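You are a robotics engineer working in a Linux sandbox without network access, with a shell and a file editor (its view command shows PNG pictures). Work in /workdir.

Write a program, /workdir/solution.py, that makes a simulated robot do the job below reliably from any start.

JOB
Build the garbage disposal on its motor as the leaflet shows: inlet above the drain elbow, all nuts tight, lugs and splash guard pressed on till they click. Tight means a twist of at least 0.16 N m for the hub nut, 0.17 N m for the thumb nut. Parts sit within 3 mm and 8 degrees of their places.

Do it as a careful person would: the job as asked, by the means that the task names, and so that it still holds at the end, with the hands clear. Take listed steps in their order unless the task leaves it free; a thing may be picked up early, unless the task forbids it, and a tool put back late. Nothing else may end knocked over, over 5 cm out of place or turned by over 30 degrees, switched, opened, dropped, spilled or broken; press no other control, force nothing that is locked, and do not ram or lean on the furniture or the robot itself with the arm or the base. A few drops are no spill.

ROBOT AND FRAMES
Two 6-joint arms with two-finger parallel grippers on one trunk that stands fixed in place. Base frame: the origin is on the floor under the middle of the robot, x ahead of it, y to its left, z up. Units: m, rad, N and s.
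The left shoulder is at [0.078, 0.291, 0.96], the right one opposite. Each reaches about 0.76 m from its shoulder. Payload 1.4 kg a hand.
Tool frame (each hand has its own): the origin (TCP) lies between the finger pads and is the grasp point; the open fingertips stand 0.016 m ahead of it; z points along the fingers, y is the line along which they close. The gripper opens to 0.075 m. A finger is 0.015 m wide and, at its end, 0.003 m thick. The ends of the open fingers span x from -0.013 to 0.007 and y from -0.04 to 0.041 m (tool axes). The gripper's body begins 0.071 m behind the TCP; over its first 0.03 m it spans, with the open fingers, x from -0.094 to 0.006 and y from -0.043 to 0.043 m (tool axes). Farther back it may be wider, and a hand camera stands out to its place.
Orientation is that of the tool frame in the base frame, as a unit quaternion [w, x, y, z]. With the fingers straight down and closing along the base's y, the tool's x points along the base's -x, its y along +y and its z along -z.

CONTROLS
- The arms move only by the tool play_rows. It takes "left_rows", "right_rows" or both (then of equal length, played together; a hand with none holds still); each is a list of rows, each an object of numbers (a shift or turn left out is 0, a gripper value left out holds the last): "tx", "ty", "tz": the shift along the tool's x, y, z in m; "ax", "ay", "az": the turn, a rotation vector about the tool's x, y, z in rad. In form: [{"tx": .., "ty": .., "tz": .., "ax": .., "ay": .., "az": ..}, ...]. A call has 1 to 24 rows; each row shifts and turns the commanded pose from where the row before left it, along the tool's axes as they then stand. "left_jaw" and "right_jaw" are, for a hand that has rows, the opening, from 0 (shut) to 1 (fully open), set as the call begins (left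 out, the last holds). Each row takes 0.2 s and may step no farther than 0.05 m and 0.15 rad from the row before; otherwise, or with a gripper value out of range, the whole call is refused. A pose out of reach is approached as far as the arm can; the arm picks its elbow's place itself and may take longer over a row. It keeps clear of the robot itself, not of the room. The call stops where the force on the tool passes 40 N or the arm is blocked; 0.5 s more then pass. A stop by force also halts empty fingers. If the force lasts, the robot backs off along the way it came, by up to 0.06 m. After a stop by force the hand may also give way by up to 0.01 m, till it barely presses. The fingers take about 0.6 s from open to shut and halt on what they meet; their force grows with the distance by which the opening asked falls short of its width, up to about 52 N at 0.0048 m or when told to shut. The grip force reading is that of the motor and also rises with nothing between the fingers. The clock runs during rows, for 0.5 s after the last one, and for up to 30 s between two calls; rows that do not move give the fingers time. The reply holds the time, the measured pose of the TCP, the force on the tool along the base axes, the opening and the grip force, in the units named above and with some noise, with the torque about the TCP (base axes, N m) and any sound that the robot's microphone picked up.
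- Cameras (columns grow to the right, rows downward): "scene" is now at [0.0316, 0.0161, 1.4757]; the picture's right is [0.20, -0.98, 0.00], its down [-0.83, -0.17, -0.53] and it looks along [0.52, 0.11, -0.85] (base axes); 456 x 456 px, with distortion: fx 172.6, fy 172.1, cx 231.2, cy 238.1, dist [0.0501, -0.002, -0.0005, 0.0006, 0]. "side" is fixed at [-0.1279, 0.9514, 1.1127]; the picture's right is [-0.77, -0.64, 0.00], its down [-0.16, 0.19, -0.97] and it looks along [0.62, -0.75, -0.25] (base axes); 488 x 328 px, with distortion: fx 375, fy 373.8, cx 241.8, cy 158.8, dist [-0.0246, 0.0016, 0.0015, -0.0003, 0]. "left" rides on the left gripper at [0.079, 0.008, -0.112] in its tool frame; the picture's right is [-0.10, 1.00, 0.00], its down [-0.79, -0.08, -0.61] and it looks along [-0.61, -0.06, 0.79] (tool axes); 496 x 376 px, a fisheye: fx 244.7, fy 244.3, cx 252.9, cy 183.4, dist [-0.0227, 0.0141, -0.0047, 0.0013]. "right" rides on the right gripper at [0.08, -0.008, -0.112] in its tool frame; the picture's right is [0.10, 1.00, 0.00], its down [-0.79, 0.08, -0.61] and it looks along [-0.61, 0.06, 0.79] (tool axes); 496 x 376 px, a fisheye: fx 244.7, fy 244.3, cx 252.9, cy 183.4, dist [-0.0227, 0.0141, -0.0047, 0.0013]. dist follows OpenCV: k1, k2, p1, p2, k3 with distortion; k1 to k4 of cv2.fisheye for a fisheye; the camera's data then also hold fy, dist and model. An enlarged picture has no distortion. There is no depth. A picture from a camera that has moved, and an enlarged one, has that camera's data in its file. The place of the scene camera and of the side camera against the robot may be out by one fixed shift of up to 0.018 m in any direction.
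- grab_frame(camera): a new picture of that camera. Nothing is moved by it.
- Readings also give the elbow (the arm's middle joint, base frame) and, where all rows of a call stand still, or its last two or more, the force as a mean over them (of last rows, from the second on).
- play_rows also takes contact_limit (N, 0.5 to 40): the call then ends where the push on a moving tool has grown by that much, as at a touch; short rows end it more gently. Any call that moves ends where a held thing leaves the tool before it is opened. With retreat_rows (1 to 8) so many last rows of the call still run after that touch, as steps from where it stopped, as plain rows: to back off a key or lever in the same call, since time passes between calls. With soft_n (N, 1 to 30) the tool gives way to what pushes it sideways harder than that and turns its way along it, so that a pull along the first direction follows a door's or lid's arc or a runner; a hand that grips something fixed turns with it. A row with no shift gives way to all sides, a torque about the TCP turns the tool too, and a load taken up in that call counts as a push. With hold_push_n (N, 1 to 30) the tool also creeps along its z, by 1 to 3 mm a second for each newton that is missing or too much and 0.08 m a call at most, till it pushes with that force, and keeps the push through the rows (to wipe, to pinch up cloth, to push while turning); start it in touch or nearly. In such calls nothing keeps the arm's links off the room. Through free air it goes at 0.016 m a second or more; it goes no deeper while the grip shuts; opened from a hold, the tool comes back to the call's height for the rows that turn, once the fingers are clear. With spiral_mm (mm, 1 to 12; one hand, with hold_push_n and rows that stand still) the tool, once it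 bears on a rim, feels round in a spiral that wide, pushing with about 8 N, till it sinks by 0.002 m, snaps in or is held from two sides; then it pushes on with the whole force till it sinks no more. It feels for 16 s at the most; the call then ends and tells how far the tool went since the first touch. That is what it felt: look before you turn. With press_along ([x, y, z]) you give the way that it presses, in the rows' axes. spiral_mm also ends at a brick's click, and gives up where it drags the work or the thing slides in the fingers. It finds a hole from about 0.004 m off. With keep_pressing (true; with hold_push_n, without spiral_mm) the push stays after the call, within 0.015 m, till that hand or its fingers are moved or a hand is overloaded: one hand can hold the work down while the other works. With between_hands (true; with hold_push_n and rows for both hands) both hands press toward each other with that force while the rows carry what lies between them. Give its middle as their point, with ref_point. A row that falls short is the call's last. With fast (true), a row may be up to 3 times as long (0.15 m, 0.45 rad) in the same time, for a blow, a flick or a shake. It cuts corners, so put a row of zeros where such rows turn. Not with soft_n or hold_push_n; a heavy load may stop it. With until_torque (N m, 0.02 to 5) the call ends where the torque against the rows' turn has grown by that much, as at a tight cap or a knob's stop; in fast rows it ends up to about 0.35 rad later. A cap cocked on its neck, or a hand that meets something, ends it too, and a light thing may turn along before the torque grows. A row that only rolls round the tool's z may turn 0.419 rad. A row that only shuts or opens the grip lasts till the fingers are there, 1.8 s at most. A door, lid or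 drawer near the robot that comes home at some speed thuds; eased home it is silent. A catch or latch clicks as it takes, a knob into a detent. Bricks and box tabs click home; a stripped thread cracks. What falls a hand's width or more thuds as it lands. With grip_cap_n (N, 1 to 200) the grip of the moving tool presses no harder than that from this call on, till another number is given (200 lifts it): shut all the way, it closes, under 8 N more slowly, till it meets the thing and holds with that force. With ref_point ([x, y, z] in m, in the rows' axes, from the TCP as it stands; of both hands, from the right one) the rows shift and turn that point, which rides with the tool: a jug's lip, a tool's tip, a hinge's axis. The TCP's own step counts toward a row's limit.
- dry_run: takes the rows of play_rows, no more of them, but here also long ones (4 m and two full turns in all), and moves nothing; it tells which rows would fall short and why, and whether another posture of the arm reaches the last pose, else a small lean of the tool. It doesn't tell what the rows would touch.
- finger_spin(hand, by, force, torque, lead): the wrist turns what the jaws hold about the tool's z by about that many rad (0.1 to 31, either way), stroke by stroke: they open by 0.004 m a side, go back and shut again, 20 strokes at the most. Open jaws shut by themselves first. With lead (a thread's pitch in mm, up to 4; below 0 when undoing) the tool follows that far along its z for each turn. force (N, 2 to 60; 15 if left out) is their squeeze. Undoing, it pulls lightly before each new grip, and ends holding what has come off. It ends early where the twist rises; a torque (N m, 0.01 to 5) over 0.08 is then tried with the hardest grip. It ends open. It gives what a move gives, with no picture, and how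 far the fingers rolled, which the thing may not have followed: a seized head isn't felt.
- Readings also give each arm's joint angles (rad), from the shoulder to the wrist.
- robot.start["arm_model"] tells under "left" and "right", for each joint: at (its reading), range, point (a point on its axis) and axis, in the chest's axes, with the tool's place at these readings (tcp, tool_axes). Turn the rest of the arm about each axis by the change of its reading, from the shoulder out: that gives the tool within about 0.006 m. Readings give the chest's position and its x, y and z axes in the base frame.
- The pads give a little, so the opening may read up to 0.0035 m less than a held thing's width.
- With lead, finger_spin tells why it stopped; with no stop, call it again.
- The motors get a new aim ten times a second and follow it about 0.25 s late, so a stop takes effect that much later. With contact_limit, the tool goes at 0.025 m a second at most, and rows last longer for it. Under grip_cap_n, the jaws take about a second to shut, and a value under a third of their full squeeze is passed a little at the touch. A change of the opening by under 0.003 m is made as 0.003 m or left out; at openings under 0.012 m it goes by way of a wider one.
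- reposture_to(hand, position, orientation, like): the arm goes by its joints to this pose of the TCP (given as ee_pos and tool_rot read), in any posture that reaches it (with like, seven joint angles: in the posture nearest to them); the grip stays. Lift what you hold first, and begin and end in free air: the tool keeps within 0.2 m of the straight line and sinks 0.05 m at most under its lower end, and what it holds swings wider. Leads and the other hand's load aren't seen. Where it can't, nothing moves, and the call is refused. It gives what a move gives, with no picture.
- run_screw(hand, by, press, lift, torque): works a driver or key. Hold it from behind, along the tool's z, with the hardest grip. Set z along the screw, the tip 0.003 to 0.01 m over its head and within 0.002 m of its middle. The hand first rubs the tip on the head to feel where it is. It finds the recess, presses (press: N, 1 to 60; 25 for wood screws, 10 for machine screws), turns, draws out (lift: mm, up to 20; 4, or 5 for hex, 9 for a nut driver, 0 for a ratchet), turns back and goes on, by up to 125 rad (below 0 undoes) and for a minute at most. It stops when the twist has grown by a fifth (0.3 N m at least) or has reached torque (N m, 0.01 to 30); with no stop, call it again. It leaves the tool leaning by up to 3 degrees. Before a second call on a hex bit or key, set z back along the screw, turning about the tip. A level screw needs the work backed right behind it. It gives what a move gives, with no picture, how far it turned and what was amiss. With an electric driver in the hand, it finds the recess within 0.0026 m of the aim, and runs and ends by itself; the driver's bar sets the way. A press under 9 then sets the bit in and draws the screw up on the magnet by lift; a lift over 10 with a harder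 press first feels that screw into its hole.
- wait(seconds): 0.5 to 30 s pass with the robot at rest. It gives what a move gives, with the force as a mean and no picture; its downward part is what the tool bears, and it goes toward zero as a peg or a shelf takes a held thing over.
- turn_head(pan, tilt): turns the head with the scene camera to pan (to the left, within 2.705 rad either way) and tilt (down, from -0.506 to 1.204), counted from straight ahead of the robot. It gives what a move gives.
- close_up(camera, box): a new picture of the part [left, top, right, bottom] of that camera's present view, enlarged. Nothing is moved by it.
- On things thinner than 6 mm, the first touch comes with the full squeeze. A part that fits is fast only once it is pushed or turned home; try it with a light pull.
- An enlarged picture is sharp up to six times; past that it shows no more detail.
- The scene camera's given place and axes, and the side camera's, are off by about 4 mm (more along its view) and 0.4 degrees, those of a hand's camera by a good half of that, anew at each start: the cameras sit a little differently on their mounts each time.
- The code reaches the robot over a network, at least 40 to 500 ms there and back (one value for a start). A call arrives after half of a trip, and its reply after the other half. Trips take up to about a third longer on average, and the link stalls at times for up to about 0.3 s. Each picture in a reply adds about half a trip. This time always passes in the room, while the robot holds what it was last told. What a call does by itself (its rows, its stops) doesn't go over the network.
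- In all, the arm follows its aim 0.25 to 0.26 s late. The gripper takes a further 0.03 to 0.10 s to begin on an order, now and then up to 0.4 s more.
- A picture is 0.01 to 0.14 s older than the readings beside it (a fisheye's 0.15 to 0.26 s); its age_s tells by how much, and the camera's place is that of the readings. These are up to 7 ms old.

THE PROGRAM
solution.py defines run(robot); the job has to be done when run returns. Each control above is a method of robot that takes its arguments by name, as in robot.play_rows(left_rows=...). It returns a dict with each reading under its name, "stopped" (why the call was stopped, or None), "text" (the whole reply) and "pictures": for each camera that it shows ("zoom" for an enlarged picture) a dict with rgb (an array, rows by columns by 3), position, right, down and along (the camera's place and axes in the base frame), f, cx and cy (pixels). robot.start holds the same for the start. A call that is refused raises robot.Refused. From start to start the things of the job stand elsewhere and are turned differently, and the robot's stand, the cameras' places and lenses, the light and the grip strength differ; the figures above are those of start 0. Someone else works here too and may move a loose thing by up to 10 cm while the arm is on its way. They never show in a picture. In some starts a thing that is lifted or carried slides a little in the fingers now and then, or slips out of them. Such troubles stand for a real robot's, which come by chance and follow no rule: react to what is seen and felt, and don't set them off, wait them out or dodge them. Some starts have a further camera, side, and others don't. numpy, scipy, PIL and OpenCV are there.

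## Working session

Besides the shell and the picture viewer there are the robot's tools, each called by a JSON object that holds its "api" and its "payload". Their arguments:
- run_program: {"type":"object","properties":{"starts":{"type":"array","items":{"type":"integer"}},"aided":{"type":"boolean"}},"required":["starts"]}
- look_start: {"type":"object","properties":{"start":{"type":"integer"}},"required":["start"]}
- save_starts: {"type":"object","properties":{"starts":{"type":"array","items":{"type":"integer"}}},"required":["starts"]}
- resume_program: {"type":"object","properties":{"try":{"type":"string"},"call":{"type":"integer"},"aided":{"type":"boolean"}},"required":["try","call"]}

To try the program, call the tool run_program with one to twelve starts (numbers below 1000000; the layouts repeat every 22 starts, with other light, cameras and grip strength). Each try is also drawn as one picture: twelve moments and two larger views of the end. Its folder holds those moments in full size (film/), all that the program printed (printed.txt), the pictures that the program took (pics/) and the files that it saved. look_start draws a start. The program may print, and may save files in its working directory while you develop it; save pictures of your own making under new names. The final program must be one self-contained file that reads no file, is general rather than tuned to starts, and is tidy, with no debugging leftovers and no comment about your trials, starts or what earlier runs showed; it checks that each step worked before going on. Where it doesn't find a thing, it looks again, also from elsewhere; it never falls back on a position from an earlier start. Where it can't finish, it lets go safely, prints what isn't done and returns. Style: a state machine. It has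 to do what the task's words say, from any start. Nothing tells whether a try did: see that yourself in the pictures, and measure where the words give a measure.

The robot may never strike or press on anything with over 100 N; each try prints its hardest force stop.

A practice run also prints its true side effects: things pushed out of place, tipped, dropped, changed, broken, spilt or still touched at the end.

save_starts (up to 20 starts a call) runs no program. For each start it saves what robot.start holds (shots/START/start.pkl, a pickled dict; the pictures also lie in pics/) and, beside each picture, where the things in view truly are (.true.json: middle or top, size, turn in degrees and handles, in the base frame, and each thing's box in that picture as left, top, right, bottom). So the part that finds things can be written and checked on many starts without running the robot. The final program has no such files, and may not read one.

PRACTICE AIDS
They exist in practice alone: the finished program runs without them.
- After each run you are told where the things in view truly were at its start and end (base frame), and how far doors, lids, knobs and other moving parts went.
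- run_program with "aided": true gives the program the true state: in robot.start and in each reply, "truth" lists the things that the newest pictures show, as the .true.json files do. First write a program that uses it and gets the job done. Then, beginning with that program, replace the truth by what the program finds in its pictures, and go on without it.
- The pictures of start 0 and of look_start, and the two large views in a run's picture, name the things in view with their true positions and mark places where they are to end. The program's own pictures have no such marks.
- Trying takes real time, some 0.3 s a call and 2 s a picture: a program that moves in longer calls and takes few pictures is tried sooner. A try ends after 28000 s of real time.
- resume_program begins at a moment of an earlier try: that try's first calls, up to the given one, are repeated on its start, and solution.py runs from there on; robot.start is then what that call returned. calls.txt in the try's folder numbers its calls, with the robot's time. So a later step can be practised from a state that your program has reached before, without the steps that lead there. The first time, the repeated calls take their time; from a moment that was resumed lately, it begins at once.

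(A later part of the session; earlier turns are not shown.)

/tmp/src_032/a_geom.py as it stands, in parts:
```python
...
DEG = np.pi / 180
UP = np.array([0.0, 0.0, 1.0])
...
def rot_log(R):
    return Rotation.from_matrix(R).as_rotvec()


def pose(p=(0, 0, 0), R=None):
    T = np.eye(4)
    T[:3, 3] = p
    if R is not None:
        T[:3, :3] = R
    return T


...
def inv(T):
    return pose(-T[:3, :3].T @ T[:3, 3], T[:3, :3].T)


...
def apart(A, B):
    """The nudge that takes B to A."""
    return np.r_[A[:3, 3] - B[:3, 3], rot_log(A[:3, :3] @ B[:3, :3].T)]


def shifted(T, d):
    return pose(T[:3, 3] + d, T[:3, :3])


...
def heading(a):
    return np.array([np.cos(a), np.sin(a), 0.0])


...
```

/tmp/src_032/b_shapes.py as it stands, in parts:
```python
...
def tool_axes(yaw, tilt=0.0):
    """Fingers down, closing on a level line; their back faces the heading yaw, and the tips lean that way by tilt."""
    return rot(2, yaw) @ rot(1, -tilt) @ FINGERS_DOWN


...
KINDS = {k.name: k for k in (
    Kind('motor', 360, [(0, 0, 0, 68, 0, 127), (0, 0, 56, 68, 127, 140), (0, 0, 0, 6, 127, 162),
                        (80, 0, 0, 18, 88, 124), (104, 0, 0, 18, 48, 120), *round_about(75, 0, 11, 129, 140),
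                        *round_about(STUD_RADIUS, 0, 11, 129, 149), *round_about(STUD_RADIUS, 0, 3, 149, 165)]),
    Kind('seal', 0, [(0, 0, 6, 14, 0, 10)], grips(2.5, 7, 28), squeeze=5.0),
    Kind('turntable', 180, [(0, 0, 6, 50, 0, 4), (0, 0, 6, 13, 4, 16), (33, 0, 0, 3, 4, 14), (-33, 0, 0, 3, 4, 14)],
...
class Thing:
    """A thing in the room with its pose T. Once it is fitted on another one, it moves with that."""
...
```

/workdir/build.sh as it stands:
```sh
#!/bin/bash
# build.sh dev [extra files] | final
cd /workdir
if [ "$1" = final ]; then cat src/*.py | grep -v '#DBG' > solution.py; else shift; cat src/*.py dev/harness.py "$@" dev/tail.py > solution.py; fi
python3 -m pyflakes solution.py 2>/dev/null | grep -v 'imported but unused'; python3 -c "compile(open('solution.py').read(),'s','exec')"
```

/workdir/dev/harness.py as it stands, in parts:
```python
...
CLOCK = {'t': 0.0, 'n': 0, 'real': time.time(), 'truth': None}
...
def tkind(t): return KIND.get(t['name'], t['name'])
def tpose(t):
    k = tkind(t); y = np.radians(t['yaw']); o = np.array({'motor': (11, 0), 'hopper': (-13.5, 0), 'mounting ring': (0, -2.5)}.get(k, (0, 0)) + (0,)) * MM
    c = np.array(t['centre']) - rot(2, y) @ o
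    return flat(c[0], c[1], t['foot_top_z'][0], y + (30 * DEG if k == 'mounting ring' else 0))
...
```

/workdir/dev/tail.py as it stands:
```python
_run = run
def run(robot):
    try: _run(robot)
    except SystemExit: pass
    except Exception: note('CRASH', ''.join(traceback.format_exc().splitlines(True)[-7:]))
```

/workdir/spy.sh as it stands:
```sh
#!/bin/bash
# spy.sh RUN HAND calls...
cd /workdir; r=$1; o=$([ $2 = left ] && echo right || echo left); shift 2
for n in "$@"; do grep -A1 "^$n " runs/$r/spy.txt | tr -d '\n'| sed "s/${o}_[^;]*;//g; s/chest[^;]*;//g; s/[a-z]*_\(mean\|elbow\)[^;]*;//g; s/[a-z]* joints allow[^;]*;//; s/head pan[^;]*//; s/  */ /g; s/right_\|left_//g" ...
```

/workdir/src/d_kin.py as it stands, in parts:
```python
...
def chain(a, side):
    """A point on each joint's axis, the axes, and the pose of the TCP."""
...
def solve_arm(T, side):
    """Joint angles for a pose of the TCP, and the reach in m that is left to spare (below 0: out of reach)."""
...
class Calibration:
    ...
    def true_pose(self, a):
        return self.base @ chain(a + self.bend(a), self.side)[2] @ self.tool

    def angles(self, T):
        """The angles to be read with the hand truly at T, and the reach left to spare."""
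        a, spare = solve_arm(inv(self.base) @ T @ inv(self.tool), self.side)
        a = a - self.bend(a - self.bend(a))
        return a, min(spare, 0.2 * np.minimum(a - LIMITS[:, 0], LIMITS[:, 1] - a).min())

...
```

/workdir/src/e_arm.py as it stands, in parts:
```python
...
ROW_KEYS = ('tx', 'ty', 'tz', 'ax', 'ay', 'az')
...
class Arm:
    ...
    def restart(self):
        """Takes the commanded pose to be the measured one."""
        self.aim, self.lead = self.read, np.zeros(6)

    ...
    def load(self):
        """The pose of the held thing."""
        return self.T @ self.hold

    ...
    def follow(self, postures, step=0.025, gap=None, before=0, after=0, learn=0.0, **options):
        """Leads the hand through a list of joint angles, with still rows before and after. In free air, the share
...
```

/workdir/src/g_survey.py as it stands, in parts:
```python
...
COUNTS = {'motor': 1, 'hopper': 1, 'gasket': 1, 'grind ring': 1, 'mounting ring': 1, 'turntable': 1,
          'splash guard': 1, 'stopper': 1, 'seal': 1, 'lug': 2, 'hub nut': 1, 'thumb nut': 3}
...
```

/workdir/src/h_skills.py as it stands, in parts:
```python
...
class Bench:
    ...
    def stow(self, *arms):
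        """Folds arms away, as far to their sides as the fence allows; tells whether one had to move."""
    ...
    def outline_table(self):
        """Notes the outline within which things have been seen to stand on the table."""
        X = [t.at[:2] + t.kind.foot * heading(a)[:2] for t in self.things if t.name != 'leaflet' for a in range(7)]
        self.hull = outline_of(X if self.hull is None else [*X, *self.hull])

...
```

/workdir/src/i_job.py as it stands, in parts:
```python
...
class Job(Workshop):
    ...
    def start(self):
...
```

{"api": "run_program", "payload": {"starts": [24,28], "aided": true}}

```text
start 24: the program ran to its end; ended at 189 s after 128 calls; force stops 3, the hardest at 40 N; side effects: none; picture: runs/036_start24/film.png
truly, at the start (base frame, m): disposal motor middle [0.495, 0.339, 0.823], turned -90.0 degrees; shaft seal middle [0.626, 0.532, 0.745], turned -152.0 degrees; turntable middle [0.556, 0.114, 0.748], turned 5.0 degrees; grind ring middle [0.345, 0.55, 0.756], turned -90.0 degrees; chamber gasket middle [0.359, 0.725, 0.744], turned 160.0 degrees; disposal hopper middle [0.608, 0.697, 0.782], turned 94.0 degrees; mounting ring middle [0.55, -0.084, 0.748], turned 12.0 degrees; disposal stopper middle [0.43, 0.134, 0.755], turned 160.0 degrees; swivel lug middle [0.326, 0.446, 0.745], turned -147.0 degrees; swivel lug middle [0.616, 0.283, 0.745], turned 159.0 degrees; hub nut middle [0.356, 0.269, 0.746], turned 67.0 degrees; thumb nut middle [0.302, 0.217, 0.754], turned 19.0 degrees; thumb nut middle [0.336, 0.172, 0.754], turned 91.0 degrees; thumb nut middle [0.364, 0.216, 0.754], turned 7.0 degrees; splash guard middle [0.389, -0.062, 0.75], turned 122.0 degrees
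truly, at the end (base frame, m): disposal motor middle [0.495, 0.339, 0.823], turned -90.0 degrees; shaft seal middle [0.626, 0.532, 0.745], turned -152.0 degrees; turntable middle [0.556, 0.114, 0.748], turned 5.0 degrees; grind ring middle [0.345, 0.55, 0.756], turned -90.0 degrees; chamber gasket middle [0.359, 0.725, 0.744], turned 160.0 degrees; disposal hopper middle [0.608, 0.697, 0.782], turned 94.0 degrees; mounting ring middle [0.55, -0.084, 0.748], turned 12.0 degrees; disposal stopper middle [0.43, 0.134, 0.755], turned 160.0 degrees; swivel lug middle [0.326, 0.446, 0.745], turned -147.0 degrees; swivel lug middle [0.616, 0.283, 0.745], turned 159.0 degrees; hub nut middle [0.356, 0.269, 0.746], turned 67.0 degrees; thumb nut middle [0.302, 0.217, 0.754], turned 19.0 degrees; thumb nut middle [0.336, 0.172, 0.754], turned 91.0 degrees; thumb nut middle [0.364, 0.216, 0.754], turned 7.0 degrees; splash guard middle [0.389, -0.062, 0.75], turned 122.0 degrees; disposal leaflet middle [0.771, 0.044, 0.873], turned -97.0 degrees

start 28: the program ran to its end; ended at 191 s after 150 calls; force stops 0; side effects: none; picture: runs/036_start28/film.png
truly, at the start (base frame, m): disposal motor middle [0.649, 0.18, 0.823], turned 176.0 degrees; shaft seal middle [0.486, 0.163, 0.745], turned -84.0 degrees; turntable middle [0.608, -0.051, 0.748], turned 81.0 degrees; grind ring middle [0.475, 0.399, 0.756], turned 175.0 degrees; chamber gasket middle [0.476, 0.59, 0.744], turned 40.0 degrees; disposal hopper middle [0.79, 0.478, 0.782], turned -11.0 degrees; mounting ring middle [0.657, -0.343, 0.748], turned -155.0 degrees; disposal stopper middle [0.461, -0.073, 0.755], turned -102.0 degrees; swivel lug middle [0.435, 0.112, 0.745], turned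 7.0 degrees; swivel lug middle [0.387, 0.33, 0.745], turned 89.0 degrees; hub nut middle [0.373, -0.245, 0.746], turned -138.0 degrees; thumb nut middle [0.385, 0.121, 0.754], turned -166.0 degrees; thumb nut middle [0.4, -0.173, 0.754], turned -88.0 degrees; thumb nut middle [0.382, 0.039, 0.754], turned 98.0 degrees; splash guard middle [0.49, -0.284, 0.75], turned 83.0 degrees
truly, at the end (base frame, m): disposal motor middle [0.649, 0.18, 0.823], turned 176.0 degrees; shaft seal middle [0.486, 0.163, 0.745], turned -84.0 degrees; turntable middle [0.608, -0.051, 0.748], turned 81.0 degrees; grind ring middle [0.475, 0.399, 0.756], turned 175.0 degrees; chamber gasket middle [0.476, 0.59, 0.744], turned 40.0 degrees; disposal hopper middle [0.79, 0.478, 0.782], turned -11.0 degrees; mounting ring middle [0.657, -0.343, 0.748], turned -155.0 degrees; disposal stopper middle [0.461, -0.073, 0.755], turned -102.0 degrees; swivel lug middle [0.435, 0.112, 0.745], turned 7.0 degrees; swivel lug middle [0.387, 0.33, 0.745], turned 89.0 degrees; hub nut middle [0.373, -0.245, 0.746], turned -138.0 degrees; thumb nut middle [0.385, 0.121, 0.754], turned -166.0 degrees; thumb nut middle [0.4, -0.173, 0.754], turned -88.0 degrees; thumb nut middle [0.382, 0.039, 0.754], turned 98.0 degrees; splash guard middle [0.49, -0.284, 0.75], turned 83.0 degrees
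```

```bash
cd /workdir; grep -v arrive runs/036_start24/log.txt | cut -c1-175; echo; grep -v arrive runs/036_start28/log.txt | cut -c1-175 | sed -n 3,12p
```

```text
1 2 travel right 7 (220.6 -349.7 1012.6 y0 l180.0) [-3.0 -0.5 0.9 | 0.2 0.1 -0.2]
2 5 travel left 9 (465.2 104.3 1000.0 y-26 l160.0) [0.3 -0.9 -0.9 | -0.0 0.2 -0.2]
9 15 0.503 20 True 1.1 sp-13 a3 0.03 [39.3 -17.6 11.4] [48.4 -23.3 16.3] [46.8 -22.7 7.6] [46.1 -22.3 5.9] 6 -74 132 -253 -7 -3 / 5 -71 157 -304 -9 -4 F -11.3 -18.9
13 20 0.503 20 True -1.1 sp-13 a3 0.03 [41.5 -19.3 10.3] [49.5 -22.9 14.2] [48.8 -22.6 12.2] [48.8 -22.5 12.1] -1 -61 114 -254 1 4 / -2 -97 188 -333 3 5 F -2 -19.6
15 24 STOPPED stopped in row 1 (left hand): the force on the tool passed its limit at 40 N (the readings are from after the stop); the commanded pose is now the measured one
15 24 setback the left arm stopped in row 1 (left hand): the force on the tool passed its limit at 40 N (the readings are from after the stop); the commanded pose is now the m
23 37 0.503 20 False 1.1 sp-13 a3 0.03 [41.9 -22.3 11.7] [41.3 -21.8 1.7] [41.4 -21.8 2.4] [41.5 -21.9 2.5] 1 -62 112 -260 -6 0 / 2 -65 153 -283 -7 -1 F -11.9 -8.7
27 44 0.503 20 False -1.1 sp-13 a3 0.03 [42.8 -22.8 16.5] [44.0 -21.6 14.9] [45.1 -22.2 17.1] [45.2 -22.2 17.1] -7 -95 162 -295 6 6 / -5 -99 170 -308 6 8 F 2.3 -16.5
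31 51 0.503 20 False 1.1 sp-13 a3 0.03 [42.9 -22.8 10.9] [48.5 -26.4 16.3] [45.0 -24.2 6.8] [45.0 -24.2 6.7] 1 -69 130 -275 -8 -1 / 1 -79 170 -310 -7 -0 F -12.4 -24.8
35 56 0.503 20 False 0.0 sp22 a3 -0.43 [1.0 -2.0 1.5] [3.3 -2.2 4.8] [1.8 -1.7 2.5] [1.8 -1.6 2.4] -3 -3 1 -8 1 4 / -2 -1 -6 -5 3 3 F 14.7 8.1
42 65 0.503 28 True 1.1 sp14 a3 -0.23 [-1.7 3.2 -3.1] [-1.5 3.0 -3.3] [-1.4 3.0 -3.2] [-1.3 2.9 -3.1] 4 -18 45 -22 -1 2 / 5 -18 45 -24 -3 -1 F -6 -8.8
46 70 0.503 28 True -1.1 sp14 a3 -0.23 [0.6 -1.0 -1.0] [-1.8 0.6 -4.6] [-1.7 0.6 -4.5] [-1.6 0.6 -4.4] -3 -8 19 -19 6 5 / -1 -11 38 -23 4 7 F -15.4 -8.3
50 75 0.503 28 True 1.1 sp14 a3 -0.23 [0.3 1.5 1.6] [-1.3 2.7 -1.9] [-1.3 2.6 -1.8] [-1.2 2.6 -1.7] 2 -19 29 -19 3 1 / 2 -19 41 -21 3 0 F 4.1 -10.2
54 80 0.503 28 True 0.0 sp55 a3 -0.73 [-0.7 0.8 -4.3] [-0.7 0.7 -3.9] [-0.7 0.7 -3.8] [-0.6 0.7 -3.8] -2 2 12 -8 11 5 / -3 1 12 -9 14 6 F -10.3 0.1
61 90 0.503 28 False 1.1 sp14 a3 -0.23 [-0.8 0.1 0.9] [-0.7 0.6 1.0] [-0.6 0.6 1.1] [-0.6 0.5 1.2] 1 -14 21 -12 -5 1 / 2 -13 19 -10 -5 2 F -12.6 -7.9
65 96 0.503 28 False -1.1 sp14 a3 -0.23 [-0.9 -1.2 1.2] [-0.6 -0.8 2.1] [-0.6 -0.8 2.1] [-0.5 -0.8 2.2] -4 -23 39 -29 4 8 / -3 -20 28 -21 4 6 F 5.6 -4.7
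69 103 0.503 28 False 1.1 sp14 a3 -0.23 [-0.9 1.1 1.5] [-0.1 1.5 2.1] [-0.1 1.5 2.1] [-0.0 1.5 2.2] 4 -18 27 -16 -9 -6 / 4 -18 24 -14 -5 -1 F -9.6 -6.1
73 108 0.503 28 False 0.0 sp55 a3 -0.73 [-0.7 -0.1 -1.6] [-0.1 -0.4 -0.5] [-0.1 -0.3 -0.4] [-0.1 -0.3 -0.4] -1 2 2 0 2 4 / -1 -0 2 -2 1 3 F -11 -1
80 118 0.480 20 True 1.1 sp21 a3 -0.22 [1.4 -0.1 2.7] [1.4 0.1 2.5] [1.4 0.1 2.5] [1.4 -0.0 2.5] 0 -12 12 -14 2 -1 / 1 -10 10 -12 0 -1 F 7.2 -2
84 122 0.480 20 True -1.1 sp21 a3 -0.22 [-0.9 -0.2 0.7] [-0.5 -0.3 0.4] [-0.5 -0.2 0.5] [-0.4 -0.2 0.6] -5 -11 16 -10 11 1 / -5 -8 12 -8 11 2 F 2 -6.7
88 128 0.480 20 True 1.1 sp21 a3 -0.22 [0.8 -1.0 4.3] [1.2 -0.9 4.7] [1.2 -0.9 4.7] [1.2 -0.9 4.7] -2 -5 -7 1 2 1 / -1 -5 -8 1 0 -0 F -12.6 -3.7
92 132 0.480 20 True 0.0 sp42 a3 -0.52 [-1.1 -0.0 -1.9] [-1.0 -0.0 -1.5] [-1.0 -0.0 -1.5] [-1.0 -0.0 -1.4] -3 2 4 1 7 2 / -4 1 3 1 10 4 F -10.8 -0.6
100 144 0.480 20 False 1.1 sp21 a3 -0.22 [2.7 -0.7 4.0] [2.6 -0.6 3.7] [2.6 -0.6 3.6] [2.6 -0.6 3.6] 2 2 -18 3 -3 -5 / 2 0 -14 -0 -3 -5 F 5.1 0.8
104 151 0.480 20 False -1.1 sp21 a3 -0.22 [1.5 -0.5 2.9] [1.8 -0.7 3.2] [1.8 -0.7 3.2] [1.8 -0.7 3.3] -2 -0 -11 1 7 4 / -2 -1 -11 0 6 5 F -13.1 -4.7
108 158 0.480 20 False 1.1 sp21 a3 -0.22 [0.9 -0.4 4.1] [1.2 -0.6 4.3] [1.2 -0.6 4.3] [1.3 -0.6 4.3] 1 -2 -12 5 -1 -1 / 1 -2 -14 5 -3 -1 F -14.2 -3.7
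112 163 0.480 20 False 0.0 sp42 a3 -0.52 [-0.5 -0.5 -1.1] [-0.5 -0.4 -1.0] [-0.5 -0.3 -1.0] [-0.4 -0.3 -0.9] -4 4 -2 3 8 4 / -4 4 -4 4 10 4 F -5.1 2.6
119 172 0.520 28 True 1.1 sp-6 a3 -0.01 [20.5 -12.2 10.8] [35.2 -20.0 18.7] [35.5 -20.1 16.3] [29.9 -16.8 2.5] 1 -95 165 -195 -6 1 / 2 -90 198 -261 -5 1 F 1.1 -27.4
121 176 STOPPED stopped in row 1 (left hand): the force on the tool passed its limit at 40 N (the readings are from after the stop); the commanded pose is now the measured one
121 176 setback the left arm stopped in row 1 (left hand): the force on the tool passed its limit at 40 N (the readings are from after the stop); the commanded pose is now the
128 189 STOPPED stopped in row 1 (left hand): the force on the tool passed its limit at 40 N (the readings are from after the stop); the commanded pose is now the measured one
128 189 setback the left arm stopped in row 1 (left hand): the force on the tool passed its limit at 40 N (the readings are from after the stop); the commanded pose is now the

8 13 0.503 20 True 1.1 sp-13 a3 0.03 [2.5 -1.1 -2.3] [2.3 -1.2 -12.9] [1.7 -0.7 -14.9] [1.6 -0.7 -14.8] 2 -43 96 -65 -4 -4 / 2 -13 89 -61 -7 -7 F -1.5 8.9
12 18 0.503 20 True -1.1 sp-13 a3 0.03 [2.8 -3.1 3.7] [1.4 -2.5 -13.4] [0.8 -2.2 -14.9] [0.8 -2.2 -14.8] -5 -45 76 -58 6 8 / -5 -6 74 -53 6 10 F -7 8.3
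16 22 0.503 20 True 1.1 sp-13 a3 0.03 [3.5 -0.6 1.2] [1.7 0.3 -11.6] [1.8 0.2 -11.5] [1.8 0.2 -11.5] 3 -47 90 -64 -4 -3 / 3 -17 82 -55 -5 -3 F -1.9 8
20 26 0.503 20 True 0.0 sp22 a3 -0.43 [-0.2 -2.4 -0.5] [-1.5 0.2 -3.3] [-0.5 -0.2 -2.3] [-0.5 -0.3 -2.2] -6 1 1 -4 6 4 / -2 -2 12 -9 5 5 F -2.4 -8.5
27 35 0.503 20 False 1.1 sp-13 a3 0.03 [1.1 0.2 -3.3] [3.0 -1.1 1.5] [1.9 -0.5 -0.3] [1.9 -0.5 -0.4] 2 -35 84 -52 -3 -6 / 2 -34 72 -48 -3 -6 F 7.6 5.6
31 41 0.503 20 False -1.1 sp-13 a3 0.03 [0.3 -0.1 -2.2] [1.6 -1.1 -3.4] [0.5 -0.3 -5.3] [0.5 -0.3 -5.3] -2 -40 89 -51 5 -1 / -2 -35 93 -55 4 2 F 8.5 5.9
35 48 0.503 20 False 1.1 sp-13 a3 0.03 [0.3 1.5 -3.1] [2.9 0.2 -2.8] [1.8 0.9 -4.4] [1.8 0.9 -4.4] 3 -29 72 -39 -1 -4 / 3 -39 97 -61 -1 -7 F 6.4 7.3
39 52 0.503 20 False 0.0 sp22 a3 -0.43 [-1.6 -0.0 -2.3] [-0.0 -1.0 0.5] [0.1 -0.9 0.5] [0.1 -0.9 0.5] -1 -1 10 -2 1 5 / -2 2 -6 3 3 7 F -12.1 -0.7
45 59 0.503 28 True 1.1 sp14 a3 -0.23 [-0.2 0.5 3.2] [0.1 1.1 2.7] [0.1 1.1 2.7] [0.1 1.1 2.7] 0 -7 1 1 0 -6 / 2 -6 1 0 -1 -7 F 9.4 1.4
49 64 0.503 28 True -1.1 sp14 a3 -0.23 [0.4 -0.4 3.2] [1.5 -1.3 5.7] [1.4 -1.3 5.6] [1.4 -1.2 5.5] -1 -0 -12 7 1 -1 / -2 -5 -11 2 1 0 F -10.2 5.5
```

```bash
cd /workdir; ./spy.sh 036_start24 left 5 6 7 8 9 10 11 | cut -c1-330; ./spy.sh 036_start28 left 5 6 7 | cut -c1-330; for s in 24 28; do python3 -c "
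import json;d=json.load(open('runs/036_start$s/pics/000_left.json'));print({k:d[k] for k in d if k in ('position','along','right')})"; done
```

```text
5 play_rows {'rows': 6} t: 10.8; ee_pos: [0.5138, 0.0808, 0.941]; tool_rot: [0.17, 0.22, 0.96, -0.037]; force: [15.4, -5.7, 3.6]; ft_torque: [0.04, 0.17, -0.02]; finger_gap: 0.0749; finger_force: 0.1; joint angles: [0.45, 0.827, 0.0, 0.812, 1.154, 1.574, 0.0]; 

6 play_rows {'rows': 4, 'fast': True} t: 12.3; ee_pos: [0.5522, 0.0636, 0.9514]; tool_rot: [0.228, -0.326, 0.917, -0.015]; force: [-11.3, 7.0, -7.1]; ft_torque: [-0.6, -1.08, -0.11]; finger_gap: 0.0749; finger_force: 0.0; joint angles: [0.471, 1.03, 0.0, 0.407, 1.356, 1.878, 1.1]; 

7 play_rows {'rows': 1} t: 13.2; ee_pos: [0.5613, 0.0579, 0.9563]; tool_rot: [0.244, -0.327, 0.912, -0.032]; force: [-13.2, 7.8, -7.6]; ft_torque: [-0.73, -1.32, -0.06]; finger_gap: 0.0749; finger_force: 0.1; joint angles: [0.473, 1.018, 0.0, 0.428, 1.299, 1.876, 1.1]; 

8 play_rows {'rows': 1} t: 14.2; ee_pos: [0.5597, 0.0585, 0.9476]; tool_rot: [0.237, -0.326, 0.915, -0.025]; force: [-15.5, 9.5, -9.9]; ft_torque: [-0.7, -1.25, -0.02]; finger_gap: 0.0749; finger_force: 0.0; joint angles: [0.473, 1.026, 0.0, 0.438, 1.299, 1.876, 1.1]; 

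9 play_rows {'rows': 1} t: 15.1; ee_pos: [0.559, 0.0589, 0.9459]; tool_rot: [0.235, -0.326, 0.915, -0.024]; force: [-18.9, 12.4, -11.8]; ft_torque: [-0.72, -1.31, -0.02]; finger_gap: 0.0749; finger_force: 0.1; joint angles: [0.473, 1.026, 0.0, 0.443, 1.299, 1.876, 1.1]; 

10 play_rows {'rows': 7, 'fast': True} t: 17.3; ee_pos: [0.5544, 0.0619, 0.9503]; tool_rot: [0.216, 0.691, 0.685, -0.087]; force: [-2.0, -1.2, -4.1]; ft_torque: [-0.47, -1.27, 0.17]; finger_gap: 0.0749; finger_force: 0.1; joint angles: [0.422, 1.037, 0.0, 0.4, 1.347, 1.257, -1.1]; 

11 play_rows {'rows': 1} t: 18.2; ee_pos: [0.5624, 0.0583, 0.9542]; tool_rot: [0.236, 0.69, 0.679, -0.079]; force: [-17.3, 5.3, -9.9]; ft_torque: [-0.62, -1.41, 0.0]; finger_gap: 0.0749; finger_force: 0.2; joint angles: [0.424, 1.007, 0.0, 0.456, 1.278, 1.258, -1.098]; 

5 play_rows {'rows': 4, 'fast': True} t: 10.7; ee_pos: [0.5154, 0.0801, 0.9377]; tool_rot: [0.167, -0.314, 0.933, 0.05]; force: [-1.5, 1.6, -0.3]; ft_torque: [0.01, 0.04, -0.08]; finger_gap: 0.0749; finger_force: 0.0; joint angles: [0.476, 1.059, 0.0, 0.374, 1.543, 1.88, 1.1]; 

6 play_rows {'rows': 1} t: 11.5; ee_pos: [0.5152, 0.08, 0.9271]; tool_rot: [0.159, -0.312, 0.935, 0.058]; force: [9.0, -3.5, 0.2]; ft_torque: [0.07, 0.11, -0.04]; finger_gap: 0.0749; finger_force: 0.0; joint angles: [0.476, 1.087, 0.0, 0.365, 1.545, 1.88, 1.098]; 

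7 play_rows {'rows': 1} t: 12.3; ee_pos: [0.5146, 0.0805, 0.9251]; tool_rot: [0.157, -0.311, 0.935, 0.059]; force: [8.6, -4.1, 0.6]; ft_torque: [0.06, 0.09, -0.03]; finger_gap: 0.0749; finger_force: 0.1; joint angles: [0.476, 1.087, 0.0, 0.372, 1.545, 1.88, 1.098]; 

{'position': [0.1675, 0.3176, 1.1358], 'right': [0.104, 0.9945, 0.0085], 'along': [0.6267, -0.0588, -0.7771]}
{'position': [0.151, 0.5017, 1.1374], 'right': [0.0909, 0.9956, 0.0213], 'along': [0.6084, -0.0386, -0.7927]}
```

View /workdir/runs/036_start24/film.png

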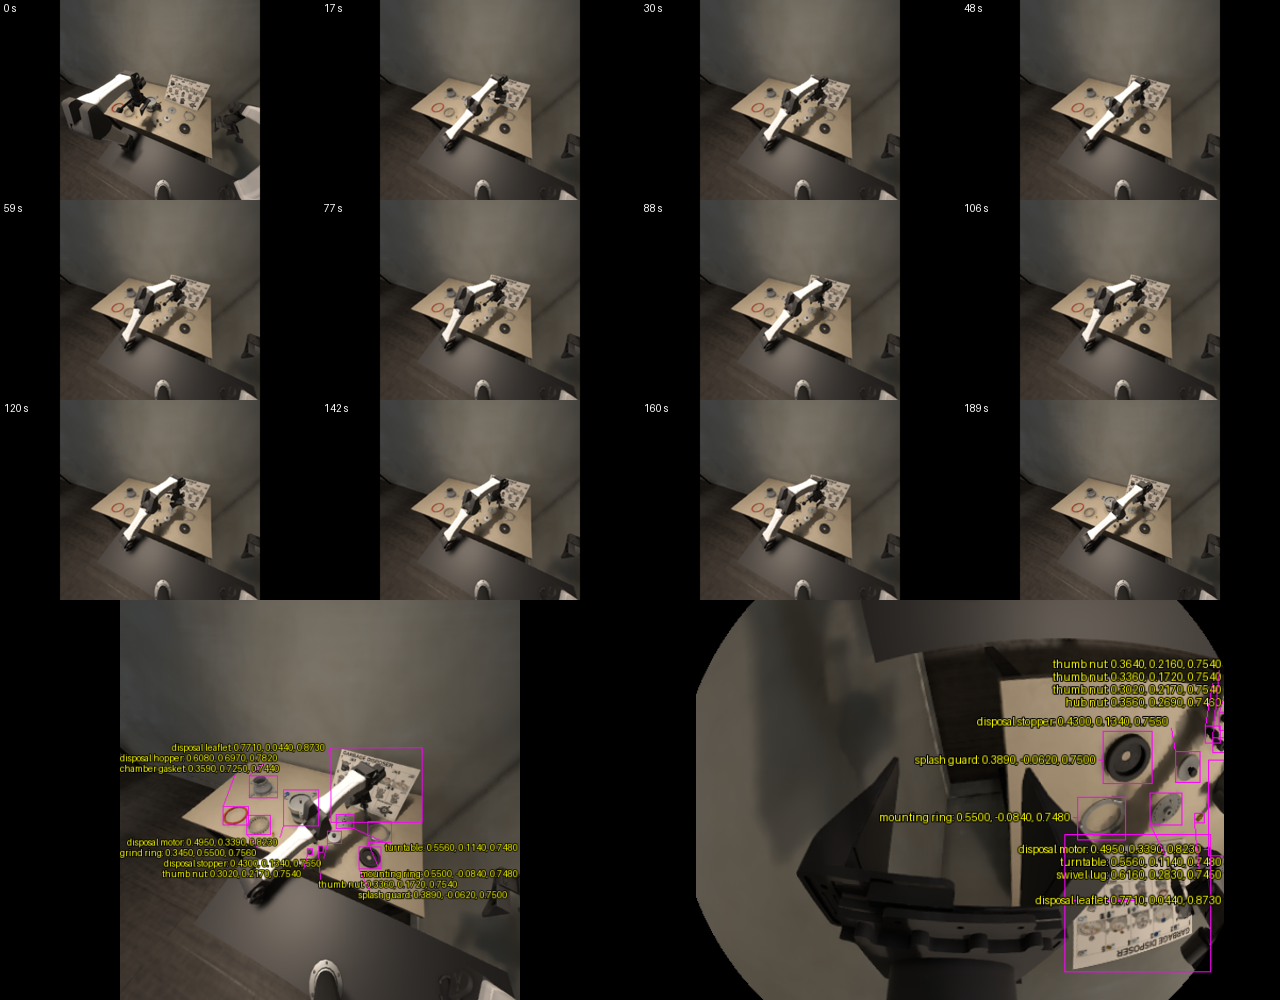

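```bash
cd /workdir; cat > dev/ckl.py <<'E'
import os,glob,sys,pickle
os.environ['OMP_NUM_THREADS']=os.environ['OPENBLAS_NUM_THREADS']='1'
for _f in sorted(glob.glob('/workdir/src/*.py')): exec(compile(open(_f).read(),_f,'exec'))
note=shot=lambda *a,**k:None
np.set_printoptions(precision=3,suppress=True,linewidth=200)
def ck(run,n=None,state='*'):
    class U(pickle.Unpickler):
        def persistent_load(s,k): return None if k[0]=='robot' else KINDS[k[1]] if k[0]=='kind' else globals()[k[1]]
    fs=sorted(glob.glob('/workdir/runs/%s/ck/%s_%s.pkl'%(run,'*' if n is None else '%04d'%n,state)),key=os.path.getmtime)
    return U(open(fs[-1 if n is None else 0],'rb')).load()[0]
E
python3 - <<'E'
exec(open('/workdir/dev/ckl.py').read())
for r in ('035_start24','035_start28','035_start3','032_start1','032_start15','032_start14','035_start39'):
    j=ck(r)
    for a in j.arms: print(r,a.name,len(a.model.sightings),a.model.errors[:6]/DEG,a.model.errors[18:]/DEG)
E
cat > dev/x_j4.py <<'E'
def hook(job, state):
    arm = job.arms[0]; job.things = [Thing(tkind(t), tpose(t)) for t in CLOCK['truth'] if tkind(t) in COUNTS]
    job.outline_table(); job.stow(job.arms[1])
    note([(j['at'], j['range']) for j in job.head.robot.start['arm_model']['left']['joints']] if 'joints' in job.head.robot.start['arm_model']['left'] else job.head.robot.start['arm_model']['left'])
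    for sh, el, a4, a5 in ((0.1, 0, 0, 0), (0.1, 0, 0.3, 0), (0.1, 0, 0, 1.1), (0.9, -0.8, 0, 0), (0.9, -0.8, 0.3, 1.1), (0.5, -0.8, 0, 0), (0.3, 0.0, 0, 0)):
        try:
            arm.restart(); now = arm.angles
            def go(a):
                n = 2 + int(np.abs(a - arm.angles).max() / .14); arm.follow(list(np.linspace(arm.angles, a, n)[1:]), .048, after=1)
            out = []
            for a3 in (-.4, -.25, -.18, -.12, -.06):
                go(np.array([-.45, sh, el, a3, a4, a5])); arm.follow([], before=2)
                out.append('%.2f>%.3f (%.2f)' % (a3, arm.angles[3], job.head.robot.start and arm.twist * 0 + arm.force[0]))
            note(sh, el, a4, a5, *out)
            go(np.array([-.45, sh, el, -.4, a4, a5]))
        except Setback as s: note('setback', s)
    raise SystemExit
E
./build.sh dev dev/x_j4.py
```

```text
035_start24 left 26 [ 0.042  0.245 -0.022  4.907 -1.231 -1.244] [ 0.     0.037 -0.02   0.435  0.683  0.   ]
035_start24 right 4 [-0.023 -0.111  0.084  0.696 -1.379  3.687] [ 0.    -0.019  0.012  0.361 -0.025  0.   ]
035_start28 left 32 [ 0.015  0.011  0.365 -3.339 -0.229  1.136] [0.    0.033 0.022 0.292 0.47  0.   ]
035_start28 right 7 [-0.099  0.01  -0.125 -2.434 -0.437 -1.465] [ 0.     0.047 -0.009  0.079 -0.174  0.   ]
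035_start3 left 21 [-0.028 -0.019  0.159 -3.963 -0.34   1.959] [ 0.     0.04  -0.013  0.286  0.543  0.   ]
035_start3 right 9 [-0.515  0.032  0.229  1.122  2.682 -2.135] [0.    0.04  0.005 0.181 1.029 0.   ]
032_start1 left 30 [-0.252  0.775 -0.09  -0.633  1.498  0.826] [ 0.     0.041 -0.007  0.308  0.701  0.   ]
032_start1 right 13 [-0.196  0.235  0.33  -0.962  1.013  5.087] [0.    0.06  0.022 0.085 0.419 0.   ]
032_start15 left 32 [ 0.143  0.489 -0.178 -2.584  0.851  0.476] [ 0.    -0.005  0.019  0.297  0.602  0.   ]
032_start15 right 6 [ 0.069 -0.152 -0.006 -0.884  1.288 -0.262] [ 0.    -0.024  0.005  0.314  0.026  0.   ]
032_start14 left 29 [ 0.52   0.472 -0.011 -2.296 -2.003 -3.062] [ 0.     0.029 -0.011  0.327  0.086  0.   ]
032_start14 right 4 [ 0.057 -0.045 -0.11  -0.31   1.134 -0.24 ] [ 0.     0.049  0.     0.308 -0.004  0.   ]
035_start39 left 13 [ 0.388 -0.128  0.311  1.157 -2.134 -2.046] [0.    0.028 0.027 0.497 0.074 0.   ]
035_start39 right 20 [-0.084 -0.001 -0.09   0.366  1.168 -4.48 ] [ 0.     0.019 -0.029  0.77   0.096  0.   ]
```

{"api": "run_program", "payload": {"starts": [24], "aided": true}}

```text
start 24: the program ran to its end; ended at 102 s after 78 calls; force stops 0; side effects: none; picture: runs/037_start24/film.png
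truly, at the start (base frame, m): disposal motor middle [0.495, 0.339, 0.823], turned -90.0 degrees; shaft seal middle [0.626, 0.532, 0.745], turned -152.0 degrees; turntable middle [0.556, 0.114, 0.748], turned 5.0 degrees; grind ring middle [0.345, 0.55, 0.756], turned -90.0 degrees; chamber gasket middle [0.359, 0.725, 0.744], turned 160.0 degrees; disposal hopper middle [0.608, 0.697, 0.782], turned 94.0 degrees; mounting ring middle [0.55, -0.084, 0.748], turned 12.0 degrees; disposal stopper middle [0.43, 0.134, 0.755], turned 160.0 degrees; swivel lug middle [0.326, 0.446, 0.745], turned -147.0 degrees; swivel lug middle [0.616, 0.283, 0.745], turned 159.0 degrees; hub nut middle [0.356, 0.269, 0.746], turned 67.0 degrees; thumb nut middle [0.302, 0.217, 0.754], turned 19.0 degrees; thumb nut middle [0.336, 0.172, 0.754], turned 91.0 degrees; thumb nut middle [0.364, 0.216, 0.754], turned 7.0 degrees; splash guard middle [0.389, -0.062, 0.75], turned 122.0 degrees
truly, at the end (base frame, m): disposal motor middle [0.495, 0.339, 0.823], turned -90.0 degrees; shaft seal middle [0.626, 0.532, 0.745], turned -152.0 degrees; turntable middle [0.556, 0.114, 0.748], turned 5.0 degrees; grind ring middle [0.345, 0.55, 0.756], turned -90.0 degrees; chamber gasket middle [0.359, 0.725, 0.744], turned 160.0 degrees; disposal hopper middle [0.608, 0.697, 0.782], turned 94.0 degrees; mounting ring middle [0.55, -0.084, 0.748], turned 12.0 degrees; disposal stopper middle [0.43, 0.134, 0.755], turned 160.0 degrees; swivel lug middle [0.326, 0.446, 0.745], turned -147.0 degrees; swivel lug middle [0.616, 0.283, 0.745], turned 159.0 degrees; hub nut middle [0.356, 0.269, 0.746], turned 67.0 degrees; thumb nut middle [0.302, 0.217, 0.754], turned 19.0 degrees; thumb nut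 middle [0.336, 0.172, 0.754], turned 91.0 degrees; thumb nut middle [0.364, 0.216, 0.754], turned 7.0 degrees; splash guard middle [0.389, -0.062, 0.75], turned 122.0 degrees; disposal leaflet middle [0.771, 0.044, 0.873], turned -97.0 degrees
```

```bash
cd /workdir; cut -c1-700 runs/037_start24/log.txt
```

```text
1 2 travel right 7 (220.6 -349.7 1012.6 y0 l180.0) [-3.5 -0.6 1.3 | 0.2 0.3 -0.1]
1 2 {'at': [-0.03787, -0.15341, 0.0, 1.78163, 1.49138, 1.57673, -0.04485], 'range': [[-2.58309, 3.01942], [-1.53589, 2.05949], [0.0, 0.0], [0.03491, 3.05433], [-1.53589, 1.53589], [0.03491, 3.10669], [-2.05949, 2.05949]], 'point': [[0.06, 0.3, -0.0409], [0.08, 0.3007, 0.0], [0.08, 0.3007, 0.0], [0.0397, 0.2992, 0.2609], [0.2875, 0.3086, 0.3067], [0.3286, 0.3102, 0.2336], [0.2899, 0.3089, 0.1975]], 'axis': [[0.0, 0.0, -1.0], [-0.0378, 0.9993, 0.0], [0.0, 0.0, 0.0], [-0.0378, 0.9993, 0.0], [-0.0378, 0.9993, 0.0], [0.999, 0.0378, 0.022], [-0.0217, -0.0068, 0.9997]], 'slides': [False, False, False, False, False, False, False], 'tcp': [0.2488, 0.3101, 0.0655], 'tool_axes': [[-0.9997, 0.0071, -0.0
11 15 0.1 0 0 0 -0.40>-0.394 (-1.30) -0.25>-0.258 (-0.10) -0.18>-0.184 (0.10) -0.12>-0.124 (-0.10) -0.06>-0.067 (0.70)
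22 28 0.1 0 0.3 0 -0.40>-0.398 (-0.90) -0.25>-0.252 (-1.90) -0.18>-0.186 (0.40) -0.12>-0.130 (-0.20) -0.06>-0.063 (-0.50)
33 43 0.1 0 0 1.1 -0.40>-0.406 (1.10) -0.25>-0.263 (0.10) -0.18>-0.189 (0.20) -0.12>-0.135 (0.70) -0.06>-0.078 (1.30)
44 57 0.9 -0.8 0 0 -0.40>-0.418 (-11.40) -0.25>-0.245 (-2.10) -0.18>-0.183 (0.70) -0.12>-0.153 (2.00) -0.06>-0.160 (-3.40)
55 71 0.9 -0.8 0.3 1.1 -0.40>-0.421 (-2.50) -0.25>-0.262 (-1.40) -0.18>-0.187 (2.40) -0.12>-0.149 (-2.40) -0.06>-0.139 (2.60)
66 86 0.5 -0.8 0 0 -0.40>-0.409 (-0.30) -0.25>-0.266 (-2.50) -0.18>-0.202 (-0.20) -0.12>-0.138 (-2.70) -0.06>-0.113 (2.50)
77 100 0.3 0 0 0 -0.40>-0.397 (2.90) -0.25>-0.258 (0.80) -0.18>-0.186 (2.70) -0.12>-0.127 (0.60) -0.06>-0.077 (0.30)
```

```bash
cd /workdir; for n in 9 11 31 33 38 40 42 43 44 53 55 64 66 77; do ./spy.sh 037_start24 left $n | sed 's/play_rows//; s/tool_rot[^;]*;//; s/finger[^;]*;//g'; done; cut -c700-1400 runs/037_start24/log.txt | head -2
```

```text
9  {'rows': 2} t: 12.5; ee_pos: [0.2918, 0.1887, 1.016];  force: [-0.1, 0.0, -0.5]; ft_torque: [-0.04, -0.06, 0.03];   joint angles: [0.447, 0.099, 0.0, 1.574, 1.447, 1.567, -0.003]; 

11  {'rows': 2} t: 14.7; ee_pos: [0.2792, 0.1946, 1.0192];  force: [0.7, -0.6, 0.1]; ft_torque: [-0.04, 0.01, 0.01];   joint angles: [0.447, 0.098, 0.0, 1.574, 1.504, 1.567, -0.003]; 

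31  {'rows': 2} t: 40.5; ee_pos: [0.2965, 0.1399, 1.016];  force: [0.7, -0.8, 0.1]; ft_torque: [-0.04, -0.07, 0.01];   joint angles: [0.454, 0.098, 0.0, 1.58, 1.436, 1.566, 1.103]; 

33  {'rows': 2} t: 42.7; ee_pos: [0.2833, 0.1466, 1.0164];  force: [1.3, -1.6, 1.8]; ft_torque: [-0.02, 0.0, 0.03];   joint angles: [0.454, 0.098, 0.0, 1.583, 1.496, 1.566, 1.103]; 

38  {'rows': 2} t: 50.3; ee_pos: [0.4848, 0.0925, 0.92];  force: [-2.1, 1.0, -0.8]; ft_torque: [-0.07, -0.01, 0.01];   joint angles: [0.452, 0.902, 0.0, 0.747, 1.325, 1.567, 0.005]; 

40  {'rows': 2} t: 52.5; ee_pos: [0.4705, 0.1001, 0.9204];  force: [0.7, -0.7, 0.4]; ft_torque: [0.0, -0.01, -0.02];   joint angles: [0.45, 0.902, 0.0, 0.747, 1.391, 1.566, 0.003]; 

42  {'rows': 2} t: 54.9; ee_pos: [0.4645, 0.1023, 0.9185];  force: [2.0, -2.6, 0.4]; ft_torque: [-0.14, -0.24, -0.07];   joint angles: [0.452, 0.908, 0.0, 0.75, 1.414, 1.566, 0.005]; 

43  {'rows': 2} t: 56.0; ee_pos: [0.4657, 0.1007, 0.9202];  force: [3.4, -1.6, 0.0]; ft_torque: [-0.2, -0.54, -0.05];   joint angles: [0.454, 0.906, 0.0, 0.744, 1.412, 1.564, 0.003]; 

44  {'rows': 2} t: 57.1; ee_pos: [0.466, 0.1016, 0.9202];  force: [-3.4, 1.6, -2.3]; ft_torque: [-0.31, -0.61, 0.03];   joint angles: [0.452, 0.908, 0.0, 0.744, 1.414, 1.564, 0.003]; 

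53  {'rows': 2} t: 69.2; ee_pos: [0.486, 0.1071, 0.9165];  force: [-2.4, 2.2, -1.7]; ft_torque: [-0.1, -0.19, 0.03];   joint angles: [0.449, 0.894, 0.0, 0.773, 1.424, 1.866, 1.096]; 

55  {'rows': 2} t: 71.4; ee_pos: [0.4815, 0.1093, 0.9132];  force: [2.6, -1.3, -0.7]; ft_torque: [-0.2, -0.4, 0.0];   joint angles: [0.449, 0.892, 0.0, 0.791, 1.431, 1.866, 1.096]; 

64  {'rows': 2} t: 84.2; ee_pos: [0.4392, 0.1151, 1.0825];  force: [-2.7, 1.5, -2.2]; ft_torque: [0.01, -0.05, -0.03];   joint angles: [0.45, 0.496, 0.0, 0.785, 1.436, 1.564, 0.002]; 

66  {'rows': 2} t: 86.5; ee_pos: [0.4338, 0.118, 1.0793];  force: [2.5, -1.4, -0.1]; ft_torque: [-0.13, -0.2, 0.0];   joint angles: [0.45, 0.496, 0.0, 0.794, 1.459, 1.564, 0.0]; 

77  {'rows': 2} t: 100.4; ee_pos: [0.2886, 0.1889, 0.9713];  force: [0.3, -0.7, -1.3]; ft_torque: [-0.04, -0.07, -0.01];   joint angles: [0.45, 0.305, 0.0, 1.571, 1.494, 1.567, -0.003]; 


0217], [0.0069, 1.0, 0.007], [0.0217, 0.0068, -0.9997]]}
```

```bash
cd /workdir; python3 - <<'E'
exec(open('/workdir/dev/ckl.py').read())
j=ck('035_start24'); m=j.arms[0].model
print(m.errors[6:12]*[1e3,1e3,1e3,57,57,57], m.errors[12:18]*[1e3,1e3,1e3,57,57,57])
R=[[0.447,0.098,1.574,1.504,1.567,-0.003],[0.454,0.098,1.583,1.496,1.566,1.103],[0.45,0.305,1.571,1.494,1.567,0],[0.452,0.908,0.744,1.414,1.564,0.003],[0.449,0.892,0.791,1.431,1.866,1.096],[0.45,0.496,0.794,1.459,1.564,0.0],[0.471,1.03,0.407,1.356,1.878,1.1],[0.473,1.026,0.443,1.299,1.876,1.1],[0.026,0.925,0.621,1.361,1.833,1.211],[0.017,0.948,0.578,1.335,1.819,1.105],[0.012,0.939,0.459,1.262,1.36,-1.084],[0.016,0.862,0.754,1.185,1.644,0.211]]
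a0,T0,_=m.sightings[0]; e0=apart(m.true_pose(a0),T0); print('start err',e0*[1e3,1e3,1e3,57,57,57])
for r in R:
    a=np.array([-r[0],r[1],r[2]-np.pi/2,r[3]-np.pi/2,-(r[4]-np.pi/2),r[5]])
    Tr=chain(a,1)[2]; Tt=m.true_pose(a); 
    q1,s1=solve_arm(pose(Tr[:3,3],Tt[:3,:3]),1); q2,s2=solve_arm(Tt,1); q3,s3=solve_arm(shifted(Tt,-e0[:3]),1)
    print(Tr[:3,3],apart(Tt,Tr)*[1e3,1e3,1e3,57,57,57],'%.3f | %.3f %.3f | %.3f %.3f | %.3f %.3f'%(a[3],q1[3],q1[2]+1.33,q2[3],q2[2]+1.33,q3[3],q3[2]+1.33))
E
```

```text
[24.205 -0.025 -4.341 -0.147 -0.634  0.031] [-0.271  0.005 -0.925  0.097 -0.195  0.031]
start err [ 4.195 -3.001  2.001 -1.7    4.26  -1.18 ]
[0.28  0.195 1.019] [ 5.49   6.192  3.13   0.726  4.475 -1.088] -0.067 | 0.000 1.275 | 0.015 1.249 | 0.004 1.281
[0.284 0.148 1.016] [ 4.541  6.548  2.083  0.973  4.386 -1.103] -0.075 | -0.002 1.274 | 0.007 1.258 | -0.004 1.291
[0.289 0.19  0.971] [ 7.589  5.384  6.324  0.534  4.495 -0.794] -0.077 | -0.010 1.271 | 0.022 1.222 | 0.007 1.258
[0.467 0.104 0.919] [ 5.171  7.03   0.227  0.995  4.666 -1.233] -0.157 | 0.162 -0.001 | 0.161 -0.001 | 0.049 0.220
[0.439 0.022 0.936] [ 6.43   7.132  0.422  1.08   4.193 -1.065] -0.140 | 0.085 0.232 | 0.171 0.072 | 0.056 0.298
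[0.435 0.12  1.079] [ 3.704  7.214 -5.775  1.454  4.559 -1.567] -0.112 | 0.118 0.220 | 0.055 0.328 | 0.007 0.431
[ 0.499 -0.022  0.974] [ 5.555  8.088 -6.284  1.645  4.175 -1.31 ] -0.215 | -0.055 -0.001 | -0.060 -0.001 | -0.059 -0.001
[ 0.506 -0.026  0.969] [ 5.578  8.14  -6.824  1.692  4.173 -1.326] -0.272 | -0.092 -0.001 | -0.098 -0.001 | -0.097 -0.001
[0.569 0.204 0.964] [ 3.811 -0.947 -3.731 -0.744  4.457 -1.275] -0.210 | 0.055 -0.001 | 0.045 -0.001 | 0.046 -0.001
[0.579 0.212 0.963] [ 3.582 -1.102 -4.474 -0.75   4.487 -1.316] -0.236 | 0.008 -0.001 | -0.003 -0.001 | -0.002 -0.001
[0.612 0.366 1.005] [  5.907  -2.577 -11.261  -0.934   5.348  -1.708] -0.309 | -0.112 -0.001 | -0.135 -0.001 | -0.135 -0.001
[0.567 0.271 0.941] [ 2.787 -1.499 -4.915 -0.897  4.691 -1.493] -0.386 | -0.053 -0.001 | -0.064 -0.001 | -0.148 0.164
```

```bash
cd /workdir; cat > dev/x_dr.py <<'E'
def hook(job, state):
    robot = job.head.robot
    for arm in job.arms:
        for az in (-0.9 * arm.side, 0, 0.9 * arm.side):
            def pz(spare, tilt=50, z=0.95):
                lo, hi = .3, .8
                f = lambda r: pose(arm.base * (1, 1, 0) + r * heading(az) + z * UP, tool_axes(az, tilt * DEG))
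                for _ in range(24):
                    r = (lo + hi) / 2
                    lo, hi = (r, hi) if solve_arm(f(r), arm.side)[1] > 0 else (lo, r)
                return f(r - spare)
            aims = [pz(s) for s in np.arange(0.036, -0.034, -0.003)]; last = arm.aim; rows = []
            for aim in aims:
                D, last = inv(last) @ aim, aim
                rows.append(dict(zip(ROW_KEYS, map(float, np.r_[D[:3, 3], rot_log(D[:3, :3])]))))
            r = robot.dry_run(**{arm.name + '_rows': rows})
            note(arm.name, az, r['text'][:330].replace('\n', ' '))
    raise SystemExit
E
./build.sh dev dev/x_dr.py
```

```text
(no output)
```

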